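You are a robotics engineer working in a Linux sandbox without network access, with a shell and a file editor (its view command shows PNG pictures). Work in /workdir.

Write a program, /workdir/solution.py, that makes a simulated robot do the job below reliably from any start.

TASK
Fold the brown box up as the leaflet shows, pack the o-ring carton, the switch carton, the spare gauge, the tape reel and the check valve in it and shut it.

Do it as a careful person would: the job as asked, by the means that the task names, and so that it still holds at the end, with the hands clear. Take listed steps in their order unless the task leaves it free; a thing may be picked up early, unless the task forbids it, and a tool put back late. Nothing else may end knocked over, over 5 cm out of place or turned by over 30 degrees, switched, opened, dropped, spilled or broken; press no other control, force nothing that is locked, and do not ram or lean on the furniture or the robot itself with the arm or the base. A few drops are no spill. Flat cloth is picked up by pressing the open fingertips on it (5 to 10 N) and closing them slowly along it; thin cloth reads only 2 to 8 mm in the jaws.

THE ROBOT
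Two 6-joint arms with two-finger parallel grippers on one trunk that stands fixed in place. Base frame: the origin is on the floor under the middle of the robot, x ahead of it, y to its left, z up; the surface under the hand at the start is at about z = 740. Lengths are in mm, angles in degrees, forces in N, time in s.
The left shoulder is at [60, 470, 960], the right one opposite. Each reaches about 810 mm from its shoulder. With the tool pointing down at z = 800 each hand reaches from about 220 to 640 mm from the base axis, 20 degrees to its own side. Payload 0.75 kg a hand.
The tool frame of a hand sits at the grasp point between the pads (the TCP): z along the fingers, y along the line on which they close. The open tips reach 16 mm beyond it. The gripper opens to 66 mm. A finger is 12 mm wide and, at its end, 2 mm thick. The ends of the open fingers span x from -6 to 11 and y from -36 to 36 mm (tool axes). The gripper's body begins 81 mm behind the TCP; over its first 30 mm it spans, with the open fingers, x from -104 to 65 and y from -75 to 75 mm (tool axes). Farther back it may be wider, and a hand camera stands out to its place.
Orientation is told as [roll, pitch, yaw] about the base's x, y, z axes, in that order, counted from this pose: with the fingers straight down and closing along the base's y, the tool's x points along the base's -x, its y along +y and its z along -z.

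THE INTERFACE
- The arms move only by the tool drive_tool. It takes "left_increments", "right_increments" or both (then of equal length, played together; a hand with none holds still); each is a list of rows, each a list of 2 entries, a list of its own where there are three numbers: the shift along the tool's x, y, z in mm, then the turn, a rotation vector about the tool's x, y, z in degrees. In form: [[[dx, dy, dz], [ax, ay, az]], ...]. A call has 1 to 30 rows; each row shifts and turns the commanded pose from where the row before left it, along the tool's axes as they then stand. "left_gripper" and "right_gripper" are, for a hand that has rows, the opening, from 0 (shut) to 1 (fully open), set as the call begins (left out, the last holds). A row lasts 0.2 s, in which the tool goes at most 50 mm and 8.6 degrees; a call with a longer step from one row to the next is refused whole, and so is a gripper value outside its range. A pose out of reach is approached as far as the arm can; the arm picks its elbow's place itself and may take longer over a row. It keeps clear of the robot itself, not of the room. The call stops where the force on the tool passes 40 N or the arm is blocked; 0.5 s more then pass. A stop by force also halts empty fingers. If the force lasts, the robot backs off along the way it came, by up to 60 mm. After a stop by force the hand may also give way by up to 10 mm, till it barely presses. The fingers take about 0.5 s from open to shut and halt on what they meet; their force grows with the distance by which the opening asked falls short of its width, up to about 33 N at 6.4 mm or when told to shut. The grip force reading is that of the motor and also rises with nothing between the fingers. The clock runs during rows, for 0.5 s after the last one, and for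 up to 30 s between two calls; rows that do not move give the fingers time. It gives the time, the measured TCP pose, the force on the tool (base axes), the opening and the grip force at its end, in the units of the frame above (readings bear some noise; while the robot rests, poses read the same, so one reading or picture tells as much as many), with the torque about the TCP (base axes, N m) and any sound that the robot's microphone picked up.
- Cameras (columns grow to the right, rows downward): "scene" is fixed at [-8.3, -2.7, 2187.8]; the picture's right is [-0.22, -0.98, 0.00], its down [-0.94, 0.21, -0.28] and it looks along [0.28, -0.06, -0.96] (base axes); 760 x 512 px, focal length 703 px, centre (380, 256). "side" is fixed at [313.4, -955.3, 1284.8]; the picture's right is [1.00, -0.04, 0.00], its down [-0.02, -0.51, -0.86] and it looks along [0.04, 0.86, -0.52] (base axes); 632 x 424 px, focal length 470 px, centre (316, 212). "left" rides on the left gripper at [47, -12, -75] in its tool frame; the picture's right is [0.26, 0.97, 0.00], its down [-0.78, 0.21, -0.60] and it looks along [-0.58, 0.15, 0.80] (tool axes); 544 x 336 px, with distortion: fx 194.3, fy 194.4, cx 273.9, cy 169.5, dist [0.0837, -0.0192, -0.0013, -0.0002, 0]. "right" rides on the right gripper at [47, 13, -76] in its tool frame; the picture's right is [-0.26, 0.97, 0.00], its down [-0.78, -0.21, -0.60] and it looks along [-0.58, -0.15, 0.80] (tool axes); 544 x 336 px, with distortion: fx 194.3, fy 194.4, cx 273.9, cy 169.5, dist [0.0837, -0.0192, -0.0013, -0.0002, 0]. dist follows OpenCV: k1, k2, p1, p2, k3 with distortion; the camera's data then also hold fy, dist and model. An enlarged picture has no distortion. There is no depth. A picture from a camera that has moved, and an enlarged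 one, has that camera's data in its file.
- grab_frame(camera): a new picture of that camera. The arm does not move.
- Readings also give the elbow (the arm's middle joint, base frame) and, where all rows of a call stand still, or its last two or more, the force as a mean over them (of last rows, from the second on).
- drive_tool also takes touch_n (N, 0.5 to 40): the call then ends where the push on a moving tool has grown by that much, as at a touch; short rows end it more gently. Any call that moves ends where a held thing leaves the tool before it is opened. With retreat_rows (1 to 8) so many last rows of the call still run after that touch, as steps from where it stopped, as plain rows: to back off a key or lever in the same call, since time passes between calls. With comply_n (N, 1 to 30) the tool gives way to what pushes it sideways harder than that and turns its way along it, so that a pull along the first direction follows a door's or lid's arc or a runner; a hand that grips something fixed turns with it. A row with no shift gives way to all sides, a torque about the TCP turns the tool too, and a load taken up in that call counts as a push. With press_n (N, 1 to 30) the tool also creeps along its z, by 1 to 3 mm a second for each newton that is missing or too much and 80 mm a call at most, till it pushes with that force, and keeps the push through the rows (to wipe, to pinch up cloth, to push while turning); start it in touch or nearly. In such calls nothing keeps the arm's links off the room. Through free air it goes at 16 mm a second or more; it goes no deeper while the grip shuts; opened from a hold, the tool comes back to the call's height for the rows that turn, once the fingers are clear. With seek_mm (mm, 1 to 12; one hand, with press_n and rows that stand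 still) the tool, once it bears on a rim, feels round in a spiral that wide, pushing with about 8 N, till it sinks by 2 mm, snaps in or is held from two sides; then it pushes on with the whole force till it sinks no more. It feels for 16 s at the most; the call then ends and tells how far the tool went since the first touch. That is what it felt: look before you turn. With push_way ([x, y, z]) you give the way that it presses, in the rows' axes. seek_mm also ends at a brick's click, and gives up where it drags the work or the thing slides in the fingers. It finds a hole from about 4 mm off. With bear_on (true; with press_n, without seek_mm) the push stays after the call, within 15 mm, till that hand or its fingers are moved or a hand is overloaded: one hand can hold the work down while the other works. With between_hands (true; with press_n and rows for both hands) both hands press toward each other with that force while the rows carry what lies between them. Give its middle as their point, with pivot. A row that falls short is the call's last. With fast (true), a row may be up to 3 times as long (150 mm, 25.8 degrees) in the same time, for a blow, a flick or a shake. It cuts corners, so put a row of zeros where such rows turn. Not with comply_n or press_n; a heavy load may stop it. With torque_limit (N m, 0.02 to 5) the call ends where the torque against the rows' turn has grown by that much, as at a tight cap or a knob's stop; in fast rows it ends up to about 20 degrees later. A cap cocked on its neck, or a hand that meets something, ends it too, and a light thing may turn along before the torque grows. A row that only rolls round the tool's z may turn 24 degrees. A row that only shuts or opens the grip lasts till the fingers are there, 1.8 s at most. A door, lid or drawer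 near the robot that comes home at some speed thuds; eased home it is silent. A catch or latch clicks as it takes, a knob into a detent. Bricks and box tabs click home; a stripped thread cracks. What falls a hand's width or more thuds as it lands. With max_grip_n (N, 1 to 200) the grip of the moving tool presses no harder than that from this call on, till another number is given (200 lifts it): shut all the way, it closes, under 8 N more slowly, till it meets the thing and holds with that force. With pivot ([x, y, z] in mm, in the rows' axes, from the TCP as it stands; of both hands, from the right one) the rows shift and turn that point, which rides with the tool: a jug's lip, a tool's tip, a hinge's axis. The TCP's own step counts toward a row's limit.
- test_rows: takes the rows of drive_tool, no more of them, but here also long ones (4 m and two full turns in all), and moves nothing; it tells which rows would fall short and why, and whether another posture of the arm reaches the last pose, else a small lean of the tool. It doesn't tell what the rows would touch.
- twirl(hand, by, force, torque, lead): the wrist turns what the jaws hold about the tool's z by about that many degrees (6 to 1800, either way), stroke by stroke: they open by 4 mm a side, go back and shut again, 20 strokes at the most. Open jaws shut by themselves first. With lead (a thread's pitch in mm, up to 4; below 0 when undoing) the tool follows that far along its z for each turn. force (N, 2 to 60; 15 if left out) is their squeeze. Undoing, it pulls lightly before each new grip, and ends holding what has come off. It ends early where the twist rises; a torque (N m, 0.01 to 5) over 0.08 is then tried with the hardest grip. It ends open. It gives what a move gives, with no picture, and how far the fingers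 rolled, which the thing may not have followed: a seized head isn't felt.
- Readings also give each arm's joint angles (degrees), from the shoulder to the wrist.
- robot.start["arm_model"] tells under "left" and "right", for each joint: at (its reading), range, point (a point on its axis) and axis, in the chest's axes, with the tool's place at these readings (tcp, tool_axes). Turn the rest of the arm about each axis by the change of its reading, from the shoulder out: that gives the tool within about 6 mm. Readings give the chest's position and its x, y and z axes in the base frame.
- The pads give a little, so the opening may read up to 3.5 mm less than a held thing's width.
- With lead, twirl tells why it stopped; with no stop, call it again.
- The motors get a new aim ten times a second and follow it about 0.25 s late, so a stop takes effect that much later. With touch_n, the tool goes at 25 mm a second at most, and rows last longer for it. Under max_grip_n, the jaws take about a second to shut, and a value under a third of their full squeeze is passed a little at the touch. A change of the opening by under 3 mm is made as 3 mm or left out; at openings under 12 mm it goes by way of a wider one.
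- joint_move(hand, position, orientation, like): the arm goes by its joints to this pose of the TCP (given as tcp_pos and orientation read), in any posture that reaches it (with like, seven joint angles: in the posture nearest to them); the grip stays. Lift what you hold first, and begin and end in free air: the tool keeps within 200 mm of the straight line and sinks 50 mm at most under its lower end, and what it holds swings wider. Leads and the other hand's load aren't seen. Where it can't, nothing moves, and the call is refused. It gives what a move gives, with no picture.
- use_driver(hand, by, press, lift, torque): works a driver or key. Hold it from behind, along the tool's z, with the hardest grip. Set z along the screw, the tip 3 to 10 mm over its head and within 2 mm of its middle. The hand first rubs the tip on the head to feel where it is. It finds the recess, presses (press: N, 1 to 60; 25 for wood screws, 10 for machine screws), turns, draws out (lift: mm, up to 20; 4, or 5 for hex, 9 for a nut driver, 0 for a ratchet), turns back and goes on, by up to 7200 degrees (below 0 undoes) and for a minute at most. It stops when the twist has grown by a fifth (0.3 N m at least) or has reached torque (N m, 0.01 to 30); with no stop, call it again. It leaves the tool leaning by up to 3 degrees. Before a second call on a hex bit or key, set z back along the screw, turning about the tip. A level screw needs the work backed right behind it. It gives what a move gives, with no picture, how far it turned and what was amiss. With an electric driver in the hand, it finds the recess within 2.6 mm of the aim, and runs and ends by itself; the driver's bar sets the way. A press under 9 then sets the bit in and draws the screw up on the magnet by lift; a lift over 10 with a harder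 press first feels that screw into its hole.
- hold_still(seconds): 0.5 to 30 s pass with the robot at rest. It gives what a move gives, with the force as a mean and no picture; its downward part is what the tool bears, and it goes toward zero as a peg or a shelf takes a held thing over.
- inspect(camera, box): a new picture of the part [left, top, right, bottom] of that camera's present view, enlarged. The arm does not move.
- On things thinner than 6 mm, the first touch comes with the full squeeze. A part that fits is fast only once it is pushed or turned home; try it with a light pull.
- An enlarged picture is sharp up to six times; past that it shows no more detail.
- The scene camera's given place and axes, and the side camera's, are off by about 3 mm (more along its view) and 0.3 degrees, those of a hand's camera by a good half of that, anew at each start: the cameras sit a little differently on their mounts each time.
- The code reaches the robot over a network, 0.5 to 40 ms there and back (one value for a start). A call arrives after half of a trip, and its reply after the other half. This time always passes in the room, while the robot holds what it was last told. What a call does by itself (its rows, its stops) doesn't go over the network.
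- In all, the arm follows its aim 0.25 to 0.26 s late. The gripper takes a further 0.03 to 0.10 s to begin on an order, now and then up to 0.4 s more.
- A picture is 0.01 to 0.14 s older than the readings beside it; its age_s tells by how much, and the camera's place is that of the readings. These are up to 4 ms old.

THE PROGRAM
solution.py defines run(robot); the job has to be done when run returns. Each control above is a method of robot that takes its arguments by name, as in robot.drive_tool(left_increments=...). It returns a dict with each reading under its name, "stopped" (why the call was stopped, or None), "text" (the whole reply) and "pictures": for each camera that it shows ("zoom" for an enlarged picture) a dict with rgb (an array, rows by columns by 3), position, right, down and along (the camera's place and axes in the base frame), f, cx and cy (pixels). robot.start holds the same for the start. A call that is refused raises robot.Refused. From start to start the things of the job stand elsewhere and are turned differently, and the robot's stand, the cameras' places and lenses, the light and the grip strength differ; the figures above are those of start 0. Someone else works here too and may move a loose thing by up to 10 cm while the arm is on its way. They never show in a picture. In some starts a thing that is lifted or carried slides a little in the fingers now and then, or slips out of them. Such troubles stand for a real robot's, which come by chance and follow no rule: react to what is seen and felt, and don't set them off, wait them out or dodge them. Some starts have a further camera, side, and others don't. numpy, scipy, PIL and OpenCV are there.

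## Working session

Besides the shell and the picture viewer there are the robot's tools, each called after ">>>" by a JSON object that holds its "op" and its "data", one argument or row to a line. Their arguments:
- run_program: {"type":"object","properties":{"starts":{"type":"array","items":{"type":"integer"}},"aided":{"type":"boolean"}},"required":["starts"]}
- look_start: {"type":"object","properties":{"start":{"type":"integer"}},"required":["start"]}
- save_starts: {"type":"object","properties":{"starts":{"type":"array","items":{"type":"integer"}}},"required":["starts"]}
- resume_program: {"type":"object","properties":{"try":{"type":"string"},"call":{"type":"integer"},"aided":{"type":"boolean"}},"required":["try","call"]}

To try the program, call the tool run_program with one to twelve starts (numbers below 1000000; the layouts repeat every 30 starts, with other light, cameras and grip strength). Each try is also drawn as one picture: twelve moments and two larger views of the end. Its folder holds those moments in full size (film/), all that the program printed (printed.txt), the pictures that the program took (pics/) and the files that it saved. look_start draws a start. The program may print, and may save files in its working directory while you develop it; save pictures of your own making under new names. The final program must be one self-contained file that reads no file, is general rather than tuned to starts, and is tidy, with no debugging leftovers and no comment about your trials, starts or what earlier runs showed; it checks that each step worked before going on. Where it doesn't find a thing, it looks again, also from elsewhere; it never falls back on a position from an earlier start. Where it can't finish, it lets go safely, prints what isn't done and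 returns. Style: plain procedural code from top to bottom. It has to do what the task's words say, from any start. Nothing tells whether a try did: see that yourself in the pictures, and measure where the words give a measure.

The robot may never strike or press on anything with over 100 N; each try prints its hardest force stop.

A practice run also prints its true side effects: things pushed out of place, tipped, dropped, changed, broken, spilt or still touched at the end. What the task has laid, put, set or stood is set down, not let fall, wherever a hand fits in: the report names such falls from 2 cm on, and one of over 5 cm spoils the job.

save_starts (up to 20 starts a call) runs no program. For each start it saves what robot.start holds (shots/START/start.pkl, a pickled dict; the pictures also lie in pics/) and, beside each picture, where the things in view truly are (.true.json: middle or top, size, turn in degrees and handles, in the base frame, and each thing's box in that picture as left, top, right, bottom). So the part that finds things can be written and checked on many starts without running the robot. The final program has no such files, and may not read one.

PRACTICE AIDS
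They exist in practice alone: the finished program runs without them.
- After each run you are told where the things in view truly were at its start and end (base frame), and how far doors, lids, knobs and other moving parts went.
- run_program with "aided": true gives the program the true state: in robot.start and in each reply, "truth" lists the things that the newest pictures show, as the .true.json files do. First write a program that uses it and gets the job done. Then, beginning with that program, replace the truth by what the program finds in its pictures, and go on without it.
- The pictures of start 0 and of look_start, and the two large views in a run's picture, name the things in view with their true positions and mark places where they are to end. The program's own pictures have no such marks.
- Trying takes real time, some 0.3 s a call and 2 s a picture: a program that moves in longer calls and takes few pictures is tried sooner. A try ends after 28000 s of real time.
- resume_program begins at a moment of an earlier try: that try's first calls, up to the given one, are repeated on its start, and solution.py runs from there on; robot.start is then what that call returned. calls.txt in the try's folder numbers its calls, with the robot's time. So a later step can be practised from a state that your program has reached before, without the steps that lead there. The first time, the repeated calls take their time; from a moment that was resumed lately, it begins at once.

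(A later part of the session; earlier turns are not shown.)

View /workdir/v/a.png

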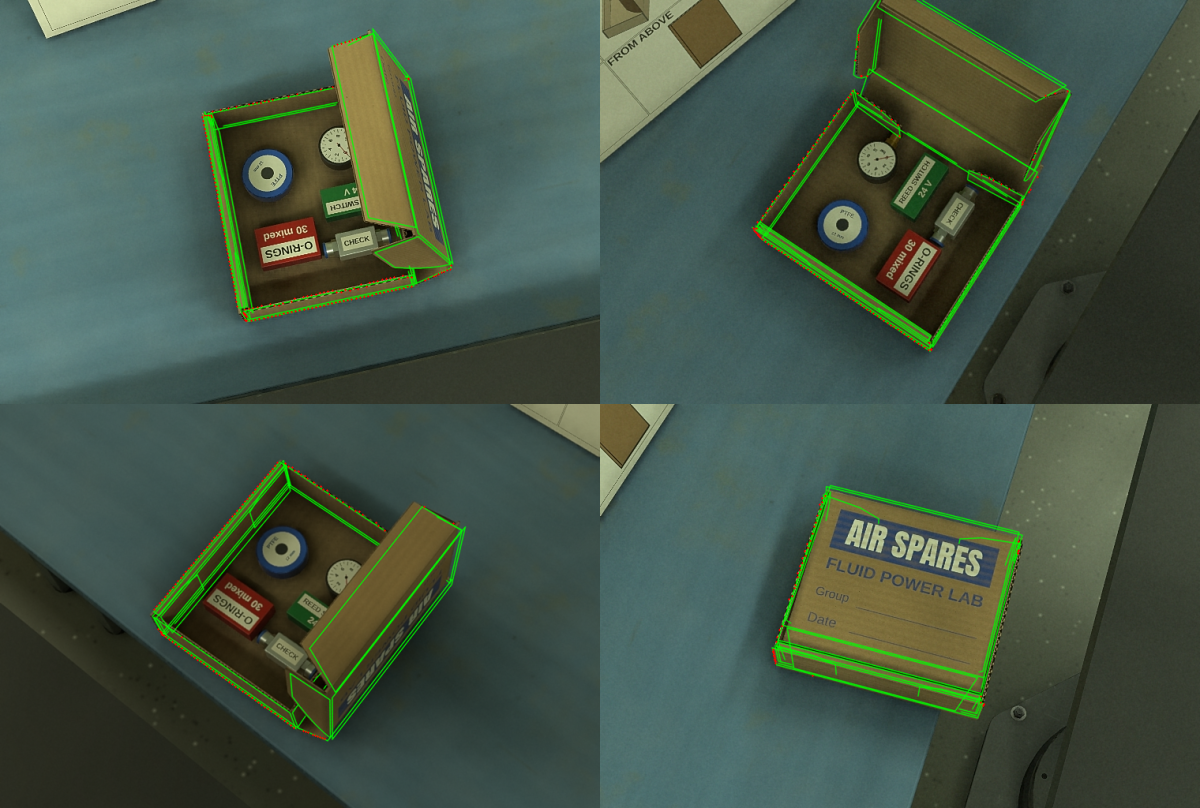

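```bash
cd /workdir; wc -l core.py box.py plan.py see.py find.py ops.py pack.py lid.py main.py dev.py; cat solution.py; cat core.py
```

```text
   235 core.py
   237 box.py
    91 plan.py
   262 see.py
   164 find.py
   453 ops.py
   121 pack.py
   175 lid.py
   211 main.py
   112 dev.py
  2061 total
for f in ('core','box','plan','see','find','ops','pack','lid','main','dev','lab'): exec(open(f'/workdir/{f}.py').read())
def run(robot):
    lab(robot)
import re
from types import SimpleNamespace

import cv2
import numpy as np
from scipy.optimize import least_squares
from scipy.spatial import ConvexHull, cKDTree
from scipy.spatial.transform import Rotation

HANDS = ("left", "right")
SHOULDER = {"left": np.array([60.0, 470.0, 960.0]), "right": np.array([60.0, -470.0, 960.0])}
SENSE = {"left": -1.0, "right": 1.0}
DOWN = np.diag([-1.0, 1.0, -1.0])
TIP = np.array([2.5, 0.0, 16.0])
UP = np.array([0.0, 0.0, 1.0])
STIFFNESS = np.array([43.0, 265.0, 227.0, 10.4, 37.0, 10.4])
TABLE = 740.0

S = SimpleNamespace()


class Trouble(Exception):
    """A step that cannot be finished."""


def unit(v):
    v = np.asarray(v, float)
    return v / np.linalg.norm(v)


def turn(axis, degrees):
    return cv2.Rodrigues(np.asarray(axis, float) * np.radians(degrees))[0]


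def rot_y(a):
    c, s = np.cos(a), np.sin(a)
    return np.array([[c, 0, s], [0, 1, 0], [-s, 0, c]])


def rot_z(a):
    c, s = np.cos(a), np.sin(a)
    return np.array([[c, -s, 0], [s, c, 0], [0, 0, 1]])


def rotvec(R):
    return Rotation.from_matrix(R).as_rotvec()


def wrap(degrees):
    return (degrees + 180.0) % 360.0 - 180.0


def frame(z, y):
    """Tool axes with the fingers along z, closing as nearly as may be along y."""
    z = unit(z)
    y = np.asarray(y, float)
    y = unit(y - (y @ z) * z)
    return np.column_stack([np.cross(y, z), y, z])


def lean(azimuth, tilt, roll=0.0):
    """Tool axes with the fingers leaning from straight down toward an azimuth."""
    a, t, r = np.radians([azimuth, tilt, roll])
    return rot_z(a) @ rot_y(-t) @ DOWN @ rot_z(r)


def forward(hand, q):
    """Fingertip pose, and the elbow's and wrist's places, at these joint angles."""
    a = np.radians(q)
    waist = rot_z(SENSE[hand] * a[0])
    fore = waist @ rot_y(a[1] + a[2])
    R = fore @ rot_z(SENSE[hand] * a[3]) @ rot_y(a[4]) @ rot_z(SENSE[hand] * a[5])
    elbow = SHOULDER[hand] + waist @ rot_y(a[1]) @ [59.5, 0.0, 300.0]
    wrist = elbow + 300.0 * fore[:, 2]
    return wrist + 200.0 * R[:, 2] + R @ TIP, R, elbow, wrist


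def inverse(hand, p, R):
    """Joint angles for a fingertip pose, elbow up; also the shoulder-to-wrist span."""
    w = p - R @ TIP - 200.0 * R[:, 2] - SHOULDER[hand]
    azimuth, span = np.arctan2(w[1], w[0]), np.linalg.norm(w)
    upper, kink = np.hypot(300.0, 59.5), np.arctan2(59.5, 300.0)
    bend = np.arccos(np.clip((span**2 - upper**2 - 300.0**2) / (600.0 * upper), -1, 1))
    lift = np.arctan2(np.hypot(w[0], w[1]), w[2]) - kink
    lift -= np.arctan2(300.0 * np.sin(bend), upper + 300.0 * np.cos(bend))
    M = (rot_z(azimuth) @ rot_y(lift + bend + kink)).T @ R
    s = SENSE[hand]
    q = [s * azimuth, lift, bend + kink, s * np.arctan2(M[1, 2], M[0, 2]),
         np.arccos(np.clip(M[2, 2], -1, 1)), s * np.arctan2(M[2, 1], -M[2, 0])]
    return np.degrees(q), span


def sag_and_play(q):
    """How far each joint rests from its aim under gravity, and its friction's dead band."""
    a = np.radians(q)
    fore = np.sin(a[1] + a[2])
    hand = fore * np.cos(a[4]) + np.cos(a[1] + a[2]) * np.sin(a[4]) * np.cos(a[3])
    lift = 0.87 * np.sin(a[1]) + 0.95 * fore + 0.15 * hand - 0.12
    sag = np.array([0, lift, 0.37 * fore + 0.16 * hand + 0.25, 0, 0, 0])
    return sag, np.array([0.24, 0.25 + 0.38 * lift, 0.4, 0.09, 0.06, 0.28])


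def give(hand, q, force):
    """The joints' deflection (degrees) at which the fingertip pushes with this force."""
    p = forward(hand, q)[0]
    levers = np.array([forward(hand, q + 0.01 * e)[0] - p for e in np.eye(6)])
    return np.degrees(levers @ force / np.radians(0.01) / 1000.0 / STIFFNESS)


def read_joints(hand):
    R = Rotation.from_euler("xyz", S.reply[hand + "_orientation"], degrees=True).as_matrix() @ DOWN
    return inverse(hand, np.array(S.reply[hand + "_tcp_pos"]) + R @ TIP, R)[0]


def true_pose(hand, q):
    return forward(hand, q + S.offset[hand])[:2]


def joints_for(hand, p, R):
    return inverse(hand, p, R)[0] - S.offset[hand]


def where(hand):
    """Where the fingertips are now."""
    return true_pose(hand, read_joints(hand))


def take_over(hand):
    """Start steering a hand from where it is, by giving it a command that is known exactly."""
    q = read_joints(hand)
    p, R = forward(hand, q - sag_and_play(q)[0])[:2]
    try:
        S.reply = S.robot.joint_move(hand=hand, position=(p - R @ TIP).tolist(),
                                     orientation=Rotation.from_matrix(R @ DOWN).as_euler("xyz", degrees=True).tolist())
        heard(S.reply)
    except S.robot.Refused as refusal:
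        print(f"The {hand} hand goes on from its reading: {refusal}")
    q = read_joints(hand)
    S.arm[hand] = SimpleNamespace(command=(p, R), wish=q, way=np.zeros(6), trim=np.zeros(6),
                                  goal=(*true_pose(hand, q), np.zeros(3)))


def begin(robot):
    S.robot, S.reply, S.arm, S.clicks, S.setbacks, S.chance = robot, robot.start, {}, 0, 0, np.random.default_rng(1)
    S.offset = {hand: np.zeros(6) for hand in HANDS}
    for hand in HANDS:
        take_over(hand)


def line(start, end, pace):
    """Steps (place, axes, push), one for each row, on the straight way between two steps."""
    spin = rotvec(end[1] @ start[1].T)
    n = int(np.ceil(max(1, np.linalg.norm(end[0] - start[0]) / pace,
                        np.linalg.norm(end[2] - start[2]) / 2.5,
                        np.degrees(np.linalg.norm(spin)) / min(6.0, 0.6 * pace + 1.0))))
    return [(start[0] + (end[0] - start[0]) * k / n, cv2.Rodrigues(spin * k / n)[0] @ start[1],
             start[2] + (end[2] - start[2]) * k / n) for k in range(1, n + 1)]


def route(hand, points, pace=25.0):
    """Steps from the hand's goal through points: (place, axes, push); None keeps what was."""
    steps = [S.arm[hand].goal]
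    for point in points:
        point = (point + (None, None))[:3] if isinstance(point, tuple) else (point, None, None)
        end = tuple(old if new is None else np.asarray(new, float) for old, new in zip(steps[-1], point))
        steps += line(steps[-1], end, pace)
    return steps[1:]


def row_for(hand, step):
    """The row that brings the hand to its next step, allowing for sag and friction."""
    arm = S.arm[hand]
    q = joints_for(hand, step[0], step[1])
    wish = q + give(hand, q, step[2]) if step[2].any() else q
    arm.way = np.clip(arm.way + (wish - arm.wish) / 0.05, -1, 1)
    sag, play = sag_and_play(q)
    p, R = forward(hand, wish - sag + play * arm.way + arm.trim)[:2]
    p0, R0 = arm.command
    arm.command, arm.wish, arm.goal = (p, R), wish, step
    return [(R0.T @ (p - R @ TIP - p0 + R0 @ TIP)).tolist(), np.degrees(rotvec(R0.T @ R)).tolist()]


def drive(paths, grips=None, wait=2, **options):
    """Play steps for one hand or both; grips are openings in mm."""
    count, losses = max(len(path) for path in paths.values()) + wait, 0
    paths = {hand: path or [S.arm[hand].goal] for hand, path in paths.items()}
    while count > 0:
        paths = {hand: path + path[-1:] * (count - len(path)) for hand, path in paths.items()}
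        goals = {hand: [S.arm[hand].goal] for hand in HANDS}
        call = {hand + "_increments": [row_for(hand, step) for step in path[:30]] for hand, path in paths.items()}
        call.update({hand + "_gripper": opening / 66.0 for hand, opening in (grips or {}).items()})
        S.reply = S.robot.drive_tool(**call, **options)
        heard(S.reply)
        S.clicks += S.reply["text"].count("click")
        stopped = S.reply["stopped"] or ("a pose is out of reach" if "out of reach" in S.reply["text"] else "")
        if not stopped:
            paths, count = {hand: path[30:] for hand, path in paths.items()}, count - 30
            continue
        for hand in HANDS:
            take_over(hand)
        losses += 1
        if "left the tool" not in stopped or losses > 4:
            raise Trouble(stopped)
        row = min(int(re.search(r"\d+", stopped).group()), count) - 1
        paths = {**goals, **{hand: path[row:] for hand, path in paths.items()}}
        paths = {hand: line(S.arm[hand].goal, path[0], 25.0) + path[1:] for hand, path in paths.items()}
        count = max(len(path) for path in paths.values()) + 1


def heard(reply):
    pass


def move(hand, *points, pace=25.0, grip=None, wait=2, **options):
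    drive({hand: route(hand, points, pace)}, None if grip is None else {hand: grip}, wait, **options)


def swing(hand, pose, pace=5.0):
    """Poses on the way that the joints take to a pose."""
    a, b = joints_for(hand, *S.arm[hand].goal[:2]), joints_for(hand, *pose)
    n = int(np.ceil(max(1, np.max(np.abs(b - a) / np.array([0.6, 0.6, 0.8, 1, 0.8, 1])) / pace)))
    poses = [true_pose(hand, a + (b - a) * k / n) for k in range(1, n)] + [pose]
    return route(hand, poses, 36.0)


def settle(hand, within=0.8, tries=2):
    """In free air, take up what the hand still lacks of its goal."""
    arm = S.arm[hand]
    for _ in range(tries):
        if np.linalg.norm(where(hand)[0] - arm.goal[0]) < within:
            return
        q = read_joints(hand)
        arm.trim += np.clip(arm.wish - q, -1.5, 1.5)
        arm.wish = q
        drive({hand: [arm.goal]})
```

```bash
cd /workdir; cat plan.py; cat ops.py
```

```text
def hand_solid(width):
    """The faces of a hand's convex parts, their corners, and points all over them, in tool axes."""
    width = round(width / 11) * 11
    if width not in SOLIDS:
        parts = hand_hulls(np.zeros(3), np.eye(3), width)
        faces = [np.unique(ConvexHull(part).equations.round(3), axis=0) for part in parts]
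        grid = np.mgrid[-104:66:14, -75:76:15, -216:1:12].reshape(3, -1).T.astype(float)
        depth = np.min([(grid @ f[:, :3].T + f[:, 3]).max(1) for f in faces], 0)
        SOLIDS[width] = faces, np.vstack(parts), np.vstack(parts + [grid[(depth <= 1) & (depth > -11)]])
    return SOLIDS[width]


SOLIDS = {}


def room(pose, points):
    """How far a hand (place, axes, opening) is from the nearest of some points."""
    local = (points - pose[0]) @ pose[1]
    local = local[(abs(local - [-20, 0, -108]) < [145, 135, 168]).all(1)]
    if not len(local):
        return 60.0
    return min((local @ f[:, :3].T + f[:, 3]).max(1).min() for f in hand_solid(pose[2])[0])


def hand_points(poses):
    """Points all over a hand as it takes these poses."""
    points = np.vstack([p + hand_solid(width)[2] @ R.T for p, R, width in poses])
    return points[np.unique(np.round(points / 12) @ [1e6, 1e3, 1], return_index=True)[1]]


def panel_grid(name):
    corners = np.array(PANELS[name][3], float)
    grid = np.mgrid[-160:160:12, -200:350:12].reshape(2, -1).T
    rim = [np.linspace(a, b, int(np.linalg.norm(b - a) / 7) + 2) for a, b in zip(corners, np.roll(corners, -1, 0))]
    points = np.vstack(rim + [grid[within(name, grid, -4)]])
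    return np.column_stack([points, np.zeros(len(points))])


GRIDS = {name: panel_grid(name) for name in PANELS}


def card_points(box, names=PANELS):
    """Points on those parts of the named panels that stand off the table."""
    poses = placed(box)
    points = np.vstack([GRIDS[name] @ poses[name][0].T + poses[name][1] for name in names])
    return points[points[:, 2] > TABLE + 10]


def family(name):
    """A panel and all that hang on it."""
    return [name] + [n for child in PANELS if PANELS[child][0] == name for n in family(child)]


def shortfall(value, least, wanted):
    """0 for a margin as wide as wanted, 1 for the least that will do, and steeply more below that."""
    k = max(0.0, (wanted - value) / (wanted - least))
    return k * k if k <= 1 else 10 * k


def strain(hand, poses):
    """How near an arm comes to its limits, to its stand or to the table in a series of poses."""
    solved = [inverse(hand, p, R) for p, R, _ in poses]
    q, span = np.array([s[0] for s in solved]), max(s[1] for s in solved)
    corners = np.vstack([p + (lambda c: c[c[:, 2] < -1])(hand_solid(width)[1]) @ R.T for p, R, width in poses])
    return (shortfall(-span, -594, -555) + shortfall(-q[:, 1].max(), -68, -60)
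            + shortfall(q[:, 4].min(), 12, 25) + shortfall(-q[:, 4].max(), -121, -108)
            + shortfall(-abs(q[:, [3, 5]]).max(), -168, -150) + shortfall(-abs(np.diff(q, axis=0)).max(), -70, -25)
            + shortfall(np.maximum(corners[:, 0] - 175, corners[:, 2] - 855).min(), 0, 15)
            + shortfall(corners[:, 2].min() - TABLE, 5, 15))


def ranked(options, poses_of, obstacles, within=1):
    """Options (dislike, hand, ...) with their costs, best first; obstacles are (points, least, wanted)."""
    trials = [(option, poses_of(*option[1:])) for option in options]
    trials = sorted([(option[0] + strain(option[1], poses) + 0.5 * S.setbacks * S.chance.random(), option, poses)
                     for option, poses in trials], key=lambda trial: trial[0])
    results, best = [], np.inf
    for cost, option, poses in trials:
        if cost > best + within:
            break
        cost += sum(shortfall(min(room(pose, points) for pose in poses), least, wanted) for points, least, wanted in obstacles)
        results.append((cost, option[1:]))
        best = min(best, cost)
    return sorted(results, key=lambda r: r[0])


def around(skip=None):
    """The leaflet and the loose things, as an obstacle."""
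    return np.vstack([S.leaflet] + [body(name, *place) for name, place in S.things.items() if name != skip]), 2, 15


SHIFTS = {"side+": (-70, -35, 0, 35, 70), "side-": (-70, -35, 0, 35, 70), "inner": (-22, 0, 22),
          "wing+": (-45, -20, 10), "wing-": (-10, 20, 45), "flap": (-50, 0, 50)}
WIDTH = {"side+": 52.9, "side-": 52.9, "inner": 51.2, "wing+": 44.5, "wing-": 44.5, "flap": 44.5}
REST = np.zeros(3)


def sprung(angle):
    """Where a crease comes to rest after being bent this far."""
    return max(0.0, 0.58 * angle - 8)


def crease(name, shift=0.0):
    """A point on a crease, so far along it from the panel's middle; the ways out, up and along."""
    parent, point, way, _ = PANELS[name]
    R, t = placed(S.box)[parent]
    out, middle = np.array([*way, 0.0]), GRIDS[name].mean(0)
    along = np.cross(out, UP)
    place = np.array([*point, 0.0])
    return R @ (place + along * ((middle - place) @ along + shift)) + t, R @ out, R[:, 2], R @ along


def raised(pose, height=55.0):
    return (pose[0] + height * UP, *pose[1:])


def slants(shifts):
    """Ways for either hand to stand across a crease, each with how much it is disliked."""
    return [((slant / 45) ** 2 + (shift / 90) ** 2, hand, shift, slant, flip)
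            for hand in HANDS for shift in shifts for slant in range(-35, 36, 7) for flip in (1, -1)]


def others_than(name):
    return card_points(S.box, [n for n in PANELS if n not in family(name)]), 0, 12


def go(poses, grips=None):
    """Bring hands from where they wait to poses over the work."""
    drive({hand: swing(hand, raised(pose, 40)[:2]) + line((pose[0] + 40 * UP, pose[1], REST), (*pose[:2], REST), 20)
           for hand, pose in poses.items()}, {hand: pose[2] for hand, pose in poses.items()}, wait=3)


def pinch_pose(name, shift, slant, flip, angle, width):
    """One fingertip just inside a crease, the other beyond the panel's edge and turned up by an angle."""
    point, out, up, along = crease(name, shift)
    tip = point - 7 * out + (1.5 + 5 * abs(np.sin(np.radians(slant)))) * up
    T = turn(along, angle)
    return tip + T @ out * width / 2, T @ frame(turn(out, slant) @ -up, flip * out), width


def plan_pinch(name):
    def poses(hand, *way):
        flat = pinch_pose(name, *way, -2.6, 66)
        return [raised(flat), flat] + [pinch_pose(name, *way, angle, 55) for angle in (23, 46)]
    point, out = crease(name)[:2]
    overhang = shortfall(point[0] + out[0] * (WIDTH[name] + 7) - S.table.front, 3, 10)
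    options = [((slant / 10) ** 2 + (shift / 150) ** 2 + overhang, hand, shift, slant, flip) for hand in HANDS
               for shift in SHIFTS[name] for slant in (-12, -8, -4, 0, 4, 8, 12) for flip in (1, -1)]
    return ranked(options, poses, [around(), others_than(name)])[0]


def pinch(name):
    """Start a flat panel: pinch it between its edge and its crease, and roll it up."""
    cost, (hand, *way) = plan_pinch(name)
    note("pinch", name, round(cost, 2), hand, way)
    afford(cost)
    out, amend = crease(name)[1], np.eye(3)
    span, flat = min(66, WIDTH[name] + 12), -np.degrees(3 / (WIDTH[name] + 7))

    def at(angle, width, push, inward=0.0):
        (p, R, _), tip = pinch_pose(name, *way, angle, width), pinch_pose(name, *way, angle, 0)[0]
        return tip + amend @ (p - tip), amend @ R, -push * UP - inward * out

    def rolled():
        across = where(hand)[1][:, 1]
        return np.degrees(np.arcsin(across[2] * np.sign(across @ out)))
    go({hand: (*raised(at(flat, span, 0), 30)[:2], span)})
    look_close(hand, low=name)
    move(hand, raised(at(flat, span, 0), 6), pace=8)
    settle(hand)
    aim, top, push = flat - 0.2, 0.0, 16.0
    move(hand, at(aim, span, 0), at(aim, span, push), pace=4)
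    for _ in range(3):
        if rolled() - flat > 0.45:
            aim -= rolled() - flat
            move(hand, at(aim, span, push))
    move(hand, grip=25, wait=5, max_grip_n=11)
    width = opening(hand)
    show(hand, "shut")
    for angle in (2, 6, 10, 15, 20, 25, 31, 37, 44):
        if opening(hand) < WIDTH[name] - 12:
            break
        force = S.reply[hand + "_contact_force"]
        push = min(22 + max(0.0, 16 - force[2]), push + min(6.0, 0.7 * (34 - np.linalg.norm(force))))
        move(hand, at(angle, width - angle / 12, push * (1 - 0.3 * (angle / 46) ** 3), 3), pace=8, wait=0, max_grip_n=14 if angle > 2 else 11)
        note("    r%d ph%.1f th%.1f w%.1f P%.0f" % (angle, rolled(), true_angles().get(name, 0), opening(hand) - WIDTH[name], push), np.degrees(rotvec(pinch_pose(name, *way, angle, 0)[1].T @ where(hand)[1])), np.round(S.reply[hand + "_contact_force"]))
        amend = turn(np.degrees(rotvec(pinch_pose(name, *way, angle, 0)[1] @ where(hand)[1].T)), 0.8) @ amend
        top = rolled() if opening(hand) > WIDTH[name] - 12 else top
    S.box[name], amend = min(sprung(top), 11 if name == "inner" else 90), np.eye(3)
    move(hand, (None, None, -6 * UP), wait=0)
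    move(hand, (S.arm[hand].goal[0] + 4 * UP, None, REST), grip=opening(hand) + 3.5, pace=6, wait=1)
    show(hand, "eased")
    for _ in range(3):
        move(hand, raised(at(min(angle, 30), 66, 0), 8), raised(at(min(angle, 12), 66, 0), 14), raised(at(0, 66, 0), 40), grip=66, pace=10)
        show(hand, "PINCHED %s %.0f(%.0f)" % (name, S.box[name], true_angles().get(name, 0)))
        if name != "inner" or in_place(hand_view(hand)):
            return
        snap("hanging", 150, hand, True)
        move(hand, at(0, 66, 0), at(0, 66, 6), (at(0, 66, 0)[0] + 6 * out + 3 * UP, None, REST), pace=5)
    raise Trouble("the blank hangs on the hand")


def started(name):
    """Whether a panel stands far enough off the table for a fingertip to get under it."""
    return S.box[name] > 10


def hold_pose(hand, x, y, veer, tilt, roll):
    """Shut fingers standing on the card at a place given in the box's axes."""
    p = box_point(x, y, 3 + 3 * np.sin(np.radians(tilt)))
    away = p - SHOULDER[hand]
    return p, lean(np.degrees(np.arctan2(away[1], away[0])) + veer, tilt, roll), 0


def stands(hand, places):
    """Ways for a hand to stand on these places, each with how much it is disliked."""
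    return [((tilt / 60) ** 2 + (veer / 80) ** 2, hand, x, y, veer, tilt, roll) for x, y in places
            if box_point(x, y)[0] > S.table.front + 12 for veer in (-40, -20, 0, 20, 40) for tilt in (15, 25, 35, 45) for roll in (-90, 0, 90)]


def plan_hold(hand, places, card, partner):
    """How a hand can hold the box down, clear of the card and of the other hand."""
    def poses(*option):
        return [raised(hold_pose(*option)), hold_pose(*option)]
    return ranked(stands(hand, places), poses, [around(), (card, 2, 12), (hand_points(partner), 25, 60)])[0]


def plan_pair(options, poses_of, obstacles, places, card):
    """The best way for one hand to work while the other holds the box down."""
    ways, pairs = ranked(options, poses_of, obstacles), []
    for hand in HANDS:
        for cost, way in [w for w in ways if w[1][0] == hand][:3]:
            more, hold = plan_hold(other(hand), places, card, poses_of(*way))
            pairs.append((cost + more, way, hold))
    return min(pairs, key=lambda pair: pair[0])


def hold_down(hold, force):
    hand, (p, R, _) = hold[0], hold_pose(*hold)
    move(hand, (p + 8 * UP, R), pace=12, wait=0)
    move(hand, p, (p, R, -force * UP), pace=4)


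def let_go(hand):
    p = S.arm[hand].goal[0]
    move(hand, (p, None, REST), p + 8 * UP, p + 60 * UP, pace=12, wait=0)


def between(goal, k):
    """The box, part of the way from how it is to a goal."""
    return {**S.box, **{name: S.box[name] + k * (value - S.box[name]) for name, value in goal.items()}}


def drag(x, y, yaw):
    """Slide the box over the table under the fingertips of both hands."""
    goal = {"x": x, "y": y, "yaw": S.box["yaw"] + wrap(yaw - S.box["yaw"])}
    front = HANDS[int(np.cos(np.radians(S.box["yaw"])) > 0)]

    def spot(k, place):
        R, t = placed(between(goal, k))["base"]
        return R @ [*place, 0] + t

    def poses(hand, *hold):
        p, R, _ = hold_pose(hand, *hold)
        return [(p + spot(k, hold[:2]) - spot(0, hold[:2]) + z * UP, R, 0) for k, z in ((0, 55), (0, 0), (0.5, 0), (1, 0))]
    holds = {}
    for hand, ys in ((front, (-30, -60) if S.box["front"] > 5 else (-60, -110)), (other(front), (220, 265))):
        options = [(dislike + (y == ys[0]) / 2, hand, x, y, *way) for dislike, _, x, y, *way in stands(hand, [(0, y) for y in ys])]
        holds[hand] = ranked(options, poses, [around(), (card_points(S.box), 2, 12)])[0][1]
    note("drag", np.array(list(goal.values())), holds)
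    go({hand: raised(hold_pose(*hold), 40) for hand, hold in holds.items()})
    paths = {}
    for hand, hold in holds.items():
        p, R, _ = hold_pose(*hold)
        way = [p + spot(k, hold[1:3]) - spot(0, hold[1:3]) for k in np.linspace(0, 1, 21)]
        paths[hand] = [(p, R, -7 * UP)] + [(b, R, 2.8 * unit(b - a) - 7 * UP) for a, b in zip(way, way[1:])]
    drive({hand: route(hand, [path[0][0] + 6 * UP], 12) for hand, path in paths.items()}, wait=0)
    drive({hand: route(hand, [path[0][0], path[0]], 4) for hand, path in paths.items()}, wait=1)
    drive({hand: route(hand, path[1:], 30) for hand, path in paths.items()})

    def lack(hand):
        return (paths[hand][-1][0] - where(hand)[0]) * [1, 1, 0]
    for _ in range(3):
        note("   lack", lack("left"), lack("right"), angles())
        if max(np.linalg.norm(lack(hand)) for hand in HANDS) > 4:
            drive({hand: route(hand, [S.arm[hand].goal[0] + np.clip(lack(hand), -20, 20)], 6) for hand in HANDS})
    ends = {hand: paths[hand][-1][0] - lack(hand) for hand in HANDS}
    drive({hand: route(hand, [(p, None, -7 * UP), (p, None, REST), p + 8 * UP, p + 60 * UP], 12) for hand, p in ends.items()}, wait=0)
    S.box.update(goal)


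def bend_pose(name, box, shift, slant, flip, lap):
    """The outer finger behind a panel of the box as it would stand, lapping the panel's edge."""
    _, point, way, _ = PANELS[name]
    R, t = placed(box)[name]
    way, middle = np.array([*way, 0.0]), GRIDS[name].mean(0)
    along, out = np.cross(way, UP), placed(box)["base"][0] @ way
    edge = R @ (np.array([*point, -1.5]) + along * (middle @ along + shift) + WIDTH[name] * way) + t
    tip = edge - lap * (UP if R @ way @ out > 0 else R @ way)
    tip[2] = max(tip[2], TABLE + 4) + 5 * abs(np.sin(np.radians(slant)))
    return tip - 33 * out, frame(turn(out, slant) @ -UP, flip * out), 66


def plan_bend(name, goal):
    root = next(iter(goal))
    states = [between(goal, k) for k in np.linspace(0, 1, 5)]
    card = np.vstack([card_points(box) for box in states])
    y0 = 0 if PANELS[root][0] == "base" else 215
    places = [(x, y0 + y) for x in (-60, 0, 60) for y in (-60, 60)]

    def poses(hand, *way):
        path = [bend_pose(name, box, *way, 10) for box in states]
        return [raised(path[0])] + path
    return plan_pair(slants(SHIFTS[name]), poses, [around(), others_than(root)], places, card)


def bend(name, goal):
    """With the box held down, push a panel by its edge till the creases stand at the goal's angles."""
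    cost, (hand, *way), hold = plan_bend(name, goal)
    note("bend", name, round(cost, 2), hand, way, hold)
    root = next(iter(goal))
    go({hand: raised(bend_pose(name, S.box, *way, 0), 25), hold[0]: raised(hold_pose(*hold), 60)})
    look_close(hand, low=name)
    hold_down(hold, 15)
    hinge, out, _, along = crease(root)

    def at(k, lap, effort=1.0):
        box = between(goal, k)
        p, R, _ = bend_pose(name, box, *way, lap)
        arm = p + 33 * out - hinge
        arm -= (arm @ along) * along
        push = (1.0 * box[root] + 15) * np.cross(along, arm) / (arm @ arm) - 2.2 * max(0.0, unit(arm) @ out) * out
        return p, R, effort * push
    lap = min(14, bend_pose(name, S.box, 0, 0, 1, 0)[0][2] - TABLE - 3)
    p, R, _ = at(0, lap)
    move(hand, (p + 7 * out + 25 * UP, R), p + 7 * out, pace=8)
    move(hand, at(0, lap, 0), *[at(k, lap) for k in np.linspace(0, 0.5, 16)], pace=4)
    move(hand, *[at(k, lap) for k in np.linspace(0.5, 1, 16)], pace=4)
    high = np.inf
    for _ in range(4):
        p, R, push = S.arm[hand].goal
        before, high = high, where(hand)[0][2] - p[2]
        show(hand, "press %.1f" % push[2])
        if high < 1 or push[2] < -22 or before - 0.8 < high < 6:
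            break
        move(hand, (p, R, push - min(7.0, 2.5 * high) * UP))
    move(hand, *[at(k, lap, max(0.0, 2.5 * k - 1.5)) for k in np.linspace(1, 0.35, 10)], pace=8, wait=0)
    move(hand, S.arm[hand].goal[0] + 5 * out, S.arm[hand].goal[0] + 5 * out + 50 * UP, pace=12, wait=0)
    let_go(hold[0])
    S.box.update({crease: sprung(angle) for crease, angle in goal.items()})


def ear_pose(name, hand, veer, tilt, flip, angle, width):
    """Fingers astride an ear that stands at an angle, leaning along it away from their shoulder."""
    side = PANELS[name][0]
    sx, sy = np.sign(GRIDS[name].mean(0)[:2])
    R, t = placed({**S.box, name: angle, side: 90})[name]
    p = R @ [sx * 132, sy * (83.25 + 46), 0] + t
    across = placed({**S.box, name: max(angle, -15), side: 90})[name][0][:, 2]
    away = p - SHOULDER[hand]
    z = lean(np.degrees(np.arctan2(away[1], away[0])) + veer, tilt)[:, 2]
    return p, frame(z - (z @ across) * across, flip * across), width


def plan_ear(name, far):
    def poses(*way):
        first = ear_pose(name, *way, S.box[name], 36)
        return [raised(first), first] + [ear_pose(name, *way, angle, 11) for angle in np.linspace(max(S.box[name], -15), far, 9)]
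    options = [((tilt / 30) ** 2, hand, veer, tilt, flip) for hand in HANDS
               for veer, tilt in [(0, 0)] + [(v, t) for v in (-40, 0, 40) for t in (12, 24)] for flip in (1, -1)]
    card = np.vstack([card_points({**S.box, name: angle}) for angle in (S.box[name], 60, 120)])
    return plan_pair(options, poses, [around(), others_than(PANELS[name][0])], [(x, y) for x in (-55, 0, 55) for y in (-55, 0, 55)], card)


def fold_ear(name, far):
    """With the box held down, take an ear between the fingers and turn it well past square so that it stays."""
    cost, way, hold = plan_ear(name, far)
    hand, side = way[0], PANELS[name][0]
    note("ear", name, round(cost, 2), way, hold)

    def at(angle, effort):
        return (*ear_pose(name, *way, angle, 0)[:2], effort * placed({**S.box, name: angle})[name][0][:, 2])
    lie = crease(side)[1] * 45 * np.cos(np.radians(S.box[side]))
    p, R, _ = at(S.box[name], 0)
    go({hand: (p + lie + 50 * UP, R, 36), hold[0]: raised(hold_pose(*hold), 70)})
    look_close(hand)
    hold_down(hold, 12)
    p, R, _ = at(S.box[name], 0)
    first = max(S.box[name], -15)
    move(hand, (p + lie + 25 * UP, R), p + lie, at(first, 0), pace=8, wait=1)
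    move(hand, grip=5.5, wait=7)
    show(hand, "forked")
    move(hand, *[at(angle, np.clip(angle / 150, 0.2, 0.5)) for angle in np.linspace(first, far, 26)], pace=8)
    snap("far", 150, hand)
    move(hand, *[at(angle, 0) for angle in np.linspace(far, 88, 12)], pace=8, wait=0)
    p = S.arm[hand].goal[0]
    move(hand, grip=16, wait=2)
    move(hand, p + 6 * UP, p + 60 * UP, pace=12, wait=0)
    let_go(hold[0])
    S.box.update({name: sprung(far), side: 90.0})


def squeeze_pose(name, tilt, flip, angle, gap):
    """One finger behind an ear that stands at an angle, the other so far outside the side wall."""
    sx, sy = np.sign(GRIDS[name].mean(0)[:2])
    inside, along = 47 * np.sin(np.radians(angle)) + 1.5, 47 * np.cos(np.radians(angle))
    width, across = min(66, inside + 1.5 + gap), unit(box_point(1, 0) - box_point(0, 0))
    p = box_point(sx * (101.5 - inside + width / 2), sy * (83.25 + along + 10 + max(0.0, -sy * tilt) / 4), 32)
    return p, turn(across, -tilt) @ frame(-UP, flip * across), width


def plan_squeeze(name):
    def poses(hand, *way):
        path = [squeeze_pose(name, *way, angle, gap) for angle, gap in ((50, 20), (120, 20), (175, 0))]
        return [raised(path[0])] + path
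    options = [((tilt / 25) ** 2, hand, tilt, flip) for hand in HANDS for tilt in range(-24, 25, 8) for flip in (1, -1)]
    card = np.vstack([card_points({**S.box, name: angle}) for angle in (90, 130)])
    return plan_pair(options, poses, [around(), others_than(PANELS[name][0])], [(x, y) for x in (-55, 0, 55) for y in (-55, 0, 55)], card)


def squeeze_ear(name):
    """With the box held down, squeeze an ear flat against its side wall, so that it comes to rest square."""
    cost, (hand, *way), hold = plan_squeeze(name)
    note("squeeze", name, round(cost, 2), hand, way, hold)
    first = S.box[name] - 25
    go({hand: raised(squeeze_pose(name, *way, first, 30), 50), hold[0]: raised(hold_pose(*hold), 70)})
    look_close(hand)
    hold_down(hold, 12)
    move(hand, *[squeeze_pose(name, *way, angle, 30)[:2] for angle in np.linspace(first, 120, 8)], pace=8, wait=0)
    for angle, gap in ((128, 16), (136, 11), (145, 7), (154, 4), (164, 2), (178, 0), (165, 0), (152, 0), (138, 0), (120, 0), (85, 2)):
        p, R, width = squeeze_pose(name, *way, angle, gap)
        move(hand, (p, R), pace=5, grip=width, wait=7 if width < 12 else 1, max_grip_n=10)
        if angle in (145, 178, 120):
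            snap(str(angle), 150, hand)
    move(hand, squeeze_pose(name, *way, 75, 12)[0], grip=squeeze_pose(name, *way, 75, 12)[2], pace=5)
    let_go(hand)
    let_go(hold[0])
    S.box[name] = 93.0


# How the front wall rolls: the angles of its three creases, the hand's tilt, and how far from the edge it pushes.
ROLL = np.array([(0, 0, 11, 40, 15), (20, 4, 20, 40, 15), (58, 11, 27, 40, 20), (89, 20, 35, 40, 36),
                 (91, 62, 37, 38, 36), (91, 92, 42, 18, 20), (91, 95, 61, 0, 13)], float)


def roll_state(k):
    *angles, tilt, lap = (np.interp(k, range(len(ROLL)), column) for column in ROLL.T)
    return {**S.box, **{name: max(angle, S.box[name]) for name, angle in zip(("front", "rim", "inner"), angles)}}, tilt, lap


def roll_pose(shift, slant, flip, k, width=None, gap=6):
    """The inner finger on the inner wall's outer face and, without a width, the outer one so far behind the front wall."""
    box, tilt, lap = roll_state(k)
    R, t = placed(box)["inner"]
    hinge, out, _, along = crease("front")
    T, wall = turn(along, -tilt), -R[:, 1]
    back = turn(along, 22 - tilt) @ UP
    edge = R @ [shift, -197.5, -1.5] + t
    tip = edge - 15 * back + 2 * T @ out if np.cross(wall, back) @ along > 0 else edge - lap * wall
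    tip -= back * min(0.0, tip[2] - TABLE - 3)
    if width is None:
        inward = placed(box)["front"][0][:, 2]
        width = min(60.0, gap - ((tip - hinge) @ inward + 1.5) / (T @ out @ inward))
    return tip + T @ out * width / 2, T @ frame(turn(out, slant) @ -UP, flip * out), width, R[:, 2]


def plan_roll():
    def poses(hand, *way):
        path = [roll_pose(*way, k, width)[:3] for k, width in ((0, 0), (1, 0), (2, 40), (3, 40), (4, None), (5, None), (6, None))]
        return [raised(path[0])] + path
    card = np.vstack([card_points(roll_state(k)[0]) for k in (0, 3, 4)])
    options = [((slant / 6) ** 2 + (shift / 60) ** 2, hand, shift, slant, flip)
               for hand in HANDS for shift in (-20, 0, 20) for slant in (-12, -6, 0, 6, 12) for flip in (1, -1)]
    return plan_pair(options, poses, [around(), others_than("front")], [(x, y) for x in (-40, 0, 40) for y in (30, 60)], card)


def roll_front():
    """With the box held down, raise the front wall, roll the inner wall over the ears and squeeze its tabs home."""
    cost, (hand, *way), hold = plan_roll()
    note("roll", round(cost, 2), hand, way, hold)
    out, fresh = crease("front")[1], S.box["front"] < 25

    def at(k, width, effort=1.0, gap=6):
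        p, R, _, push = roll_pose(*way, k, width, gap)
        return p, R, effort * (np.interp(k, (2, 3, 4, 5), (1, 3, 3, 0.5)) * push - 2.0 * max(0.0, 1 - k / 2) * out)
    p, R, _ = at(0, 0) if fresh else at(2, 44)
    go({hand: (p + 10 * out + 40 * UP, R, 0 if fresh else 44), hold[0]: raised(hold_pose(*hold), 70)})
    look_close(hand, low="inner" if fresh else "front")
    hold_down(hold, 15)
    if fresh:
        p, R, _ = at(0, 0)
        move(hand, (p + 10 * out + 20 * UP, R), p + 10 * out, pace=8)
        move(hand, at(0, 0, 0), *[at(k, 0) for k in np.linspace(0, 1.6, 20)], pace=4)
        for k, width in ((1.7, 10), (1.8, 20), (1.9, 30), (2, 40)):
            move(hand, at(k, width), pace=8, grip=width, wait=1)
        snap("open", 150, hand)
        move(hand, *[at(k, 40) for k in np.linspace(2, 3, 16)], pace=5)
        snap("3", 150, hand)
    else:
        for k in (2, 2.25, 2.5, 2.75, 3):
            move(hand, at(k, None, 0, 0), pace=5, grip=roll_pose(*way, k, None, 0)[2], wait=1)
            snap("again", 150, hand)
    for k in (3.3, 3.6, 4, 4.33, 4.67, 5, 5.33, 5.67, 6):
        move(hand, at(k, None), pace=4, grip=roll_pose(*way, k)[2], wait=1)
        if k in (3.6, 4, 5, 6):
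            snap(str(k), 150, hand)
    S.box.update(front=51.0, rim=54.0, inner=60.0, **dict.fromkeys(("side+", "side-", "front ear+", "front ear-"), 90.0))
    move(hold[0], (None, None, -9 * UP), wait=0)
    seat_tabs(hand, *at(6, None)[:2], roll_pose(*way, 6)[2] + 8)
    let_go(hand)
    let_go(hold[0])


def seat_tabs(hand, p, R, width):
    """Squeeze the inner wall against the front wall, draw it down into the slots and press on the rim."""
    hinge, out = crease("front")[:2]
    p = np.array([*p[:2], TABLE + 12])
    move(hand, (p + 2 * out, R, -2 * UP), pace=4, grip=width)
    snap("low", 150, hand)
    show(other(hand), "holder")
    p += out * ((hinge - 3.4 * out - p) @ out)
    for _ in range(7):
        move(hand, (p + UP, None, REST), pace=3, grip=0, wait=7, max_grip_n=200)
        snap("shut", 150, hand)
        if opening(hand) < 9.6:
            break
        move(hand, p - 4 * UP, grip=opening(hand) + 4, wait=3)
    show(other(hand), "holder")
    move(hand, wait=5, max_grip_n=5)
    snap("eased", 150, hand)
    move(hand, (p - 3 * UP, None, -8 * UP), pace=2)
    snap("drawn", 150, hand)
    move(hand, (p - 6 * UP, None, -14 * UP), pace=2)
    snap("drawn", 150, hand)
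    move(hand, (p - 6 * UP, None, REST), grip=24, wait=3, max_grip_n=200)
    snap("freed", 150, hand)
    move(hand, p + 61 * UP, pace=10, wait=0)
    rim = box_point(0, -81, 57)
    move(hand, rim + 12 * UP, grip=0, wait=5)
    settle(hand)
    move(hand, rim, (rim, None, -22 * UP), pace=3)
    show(hand, "rim")
```

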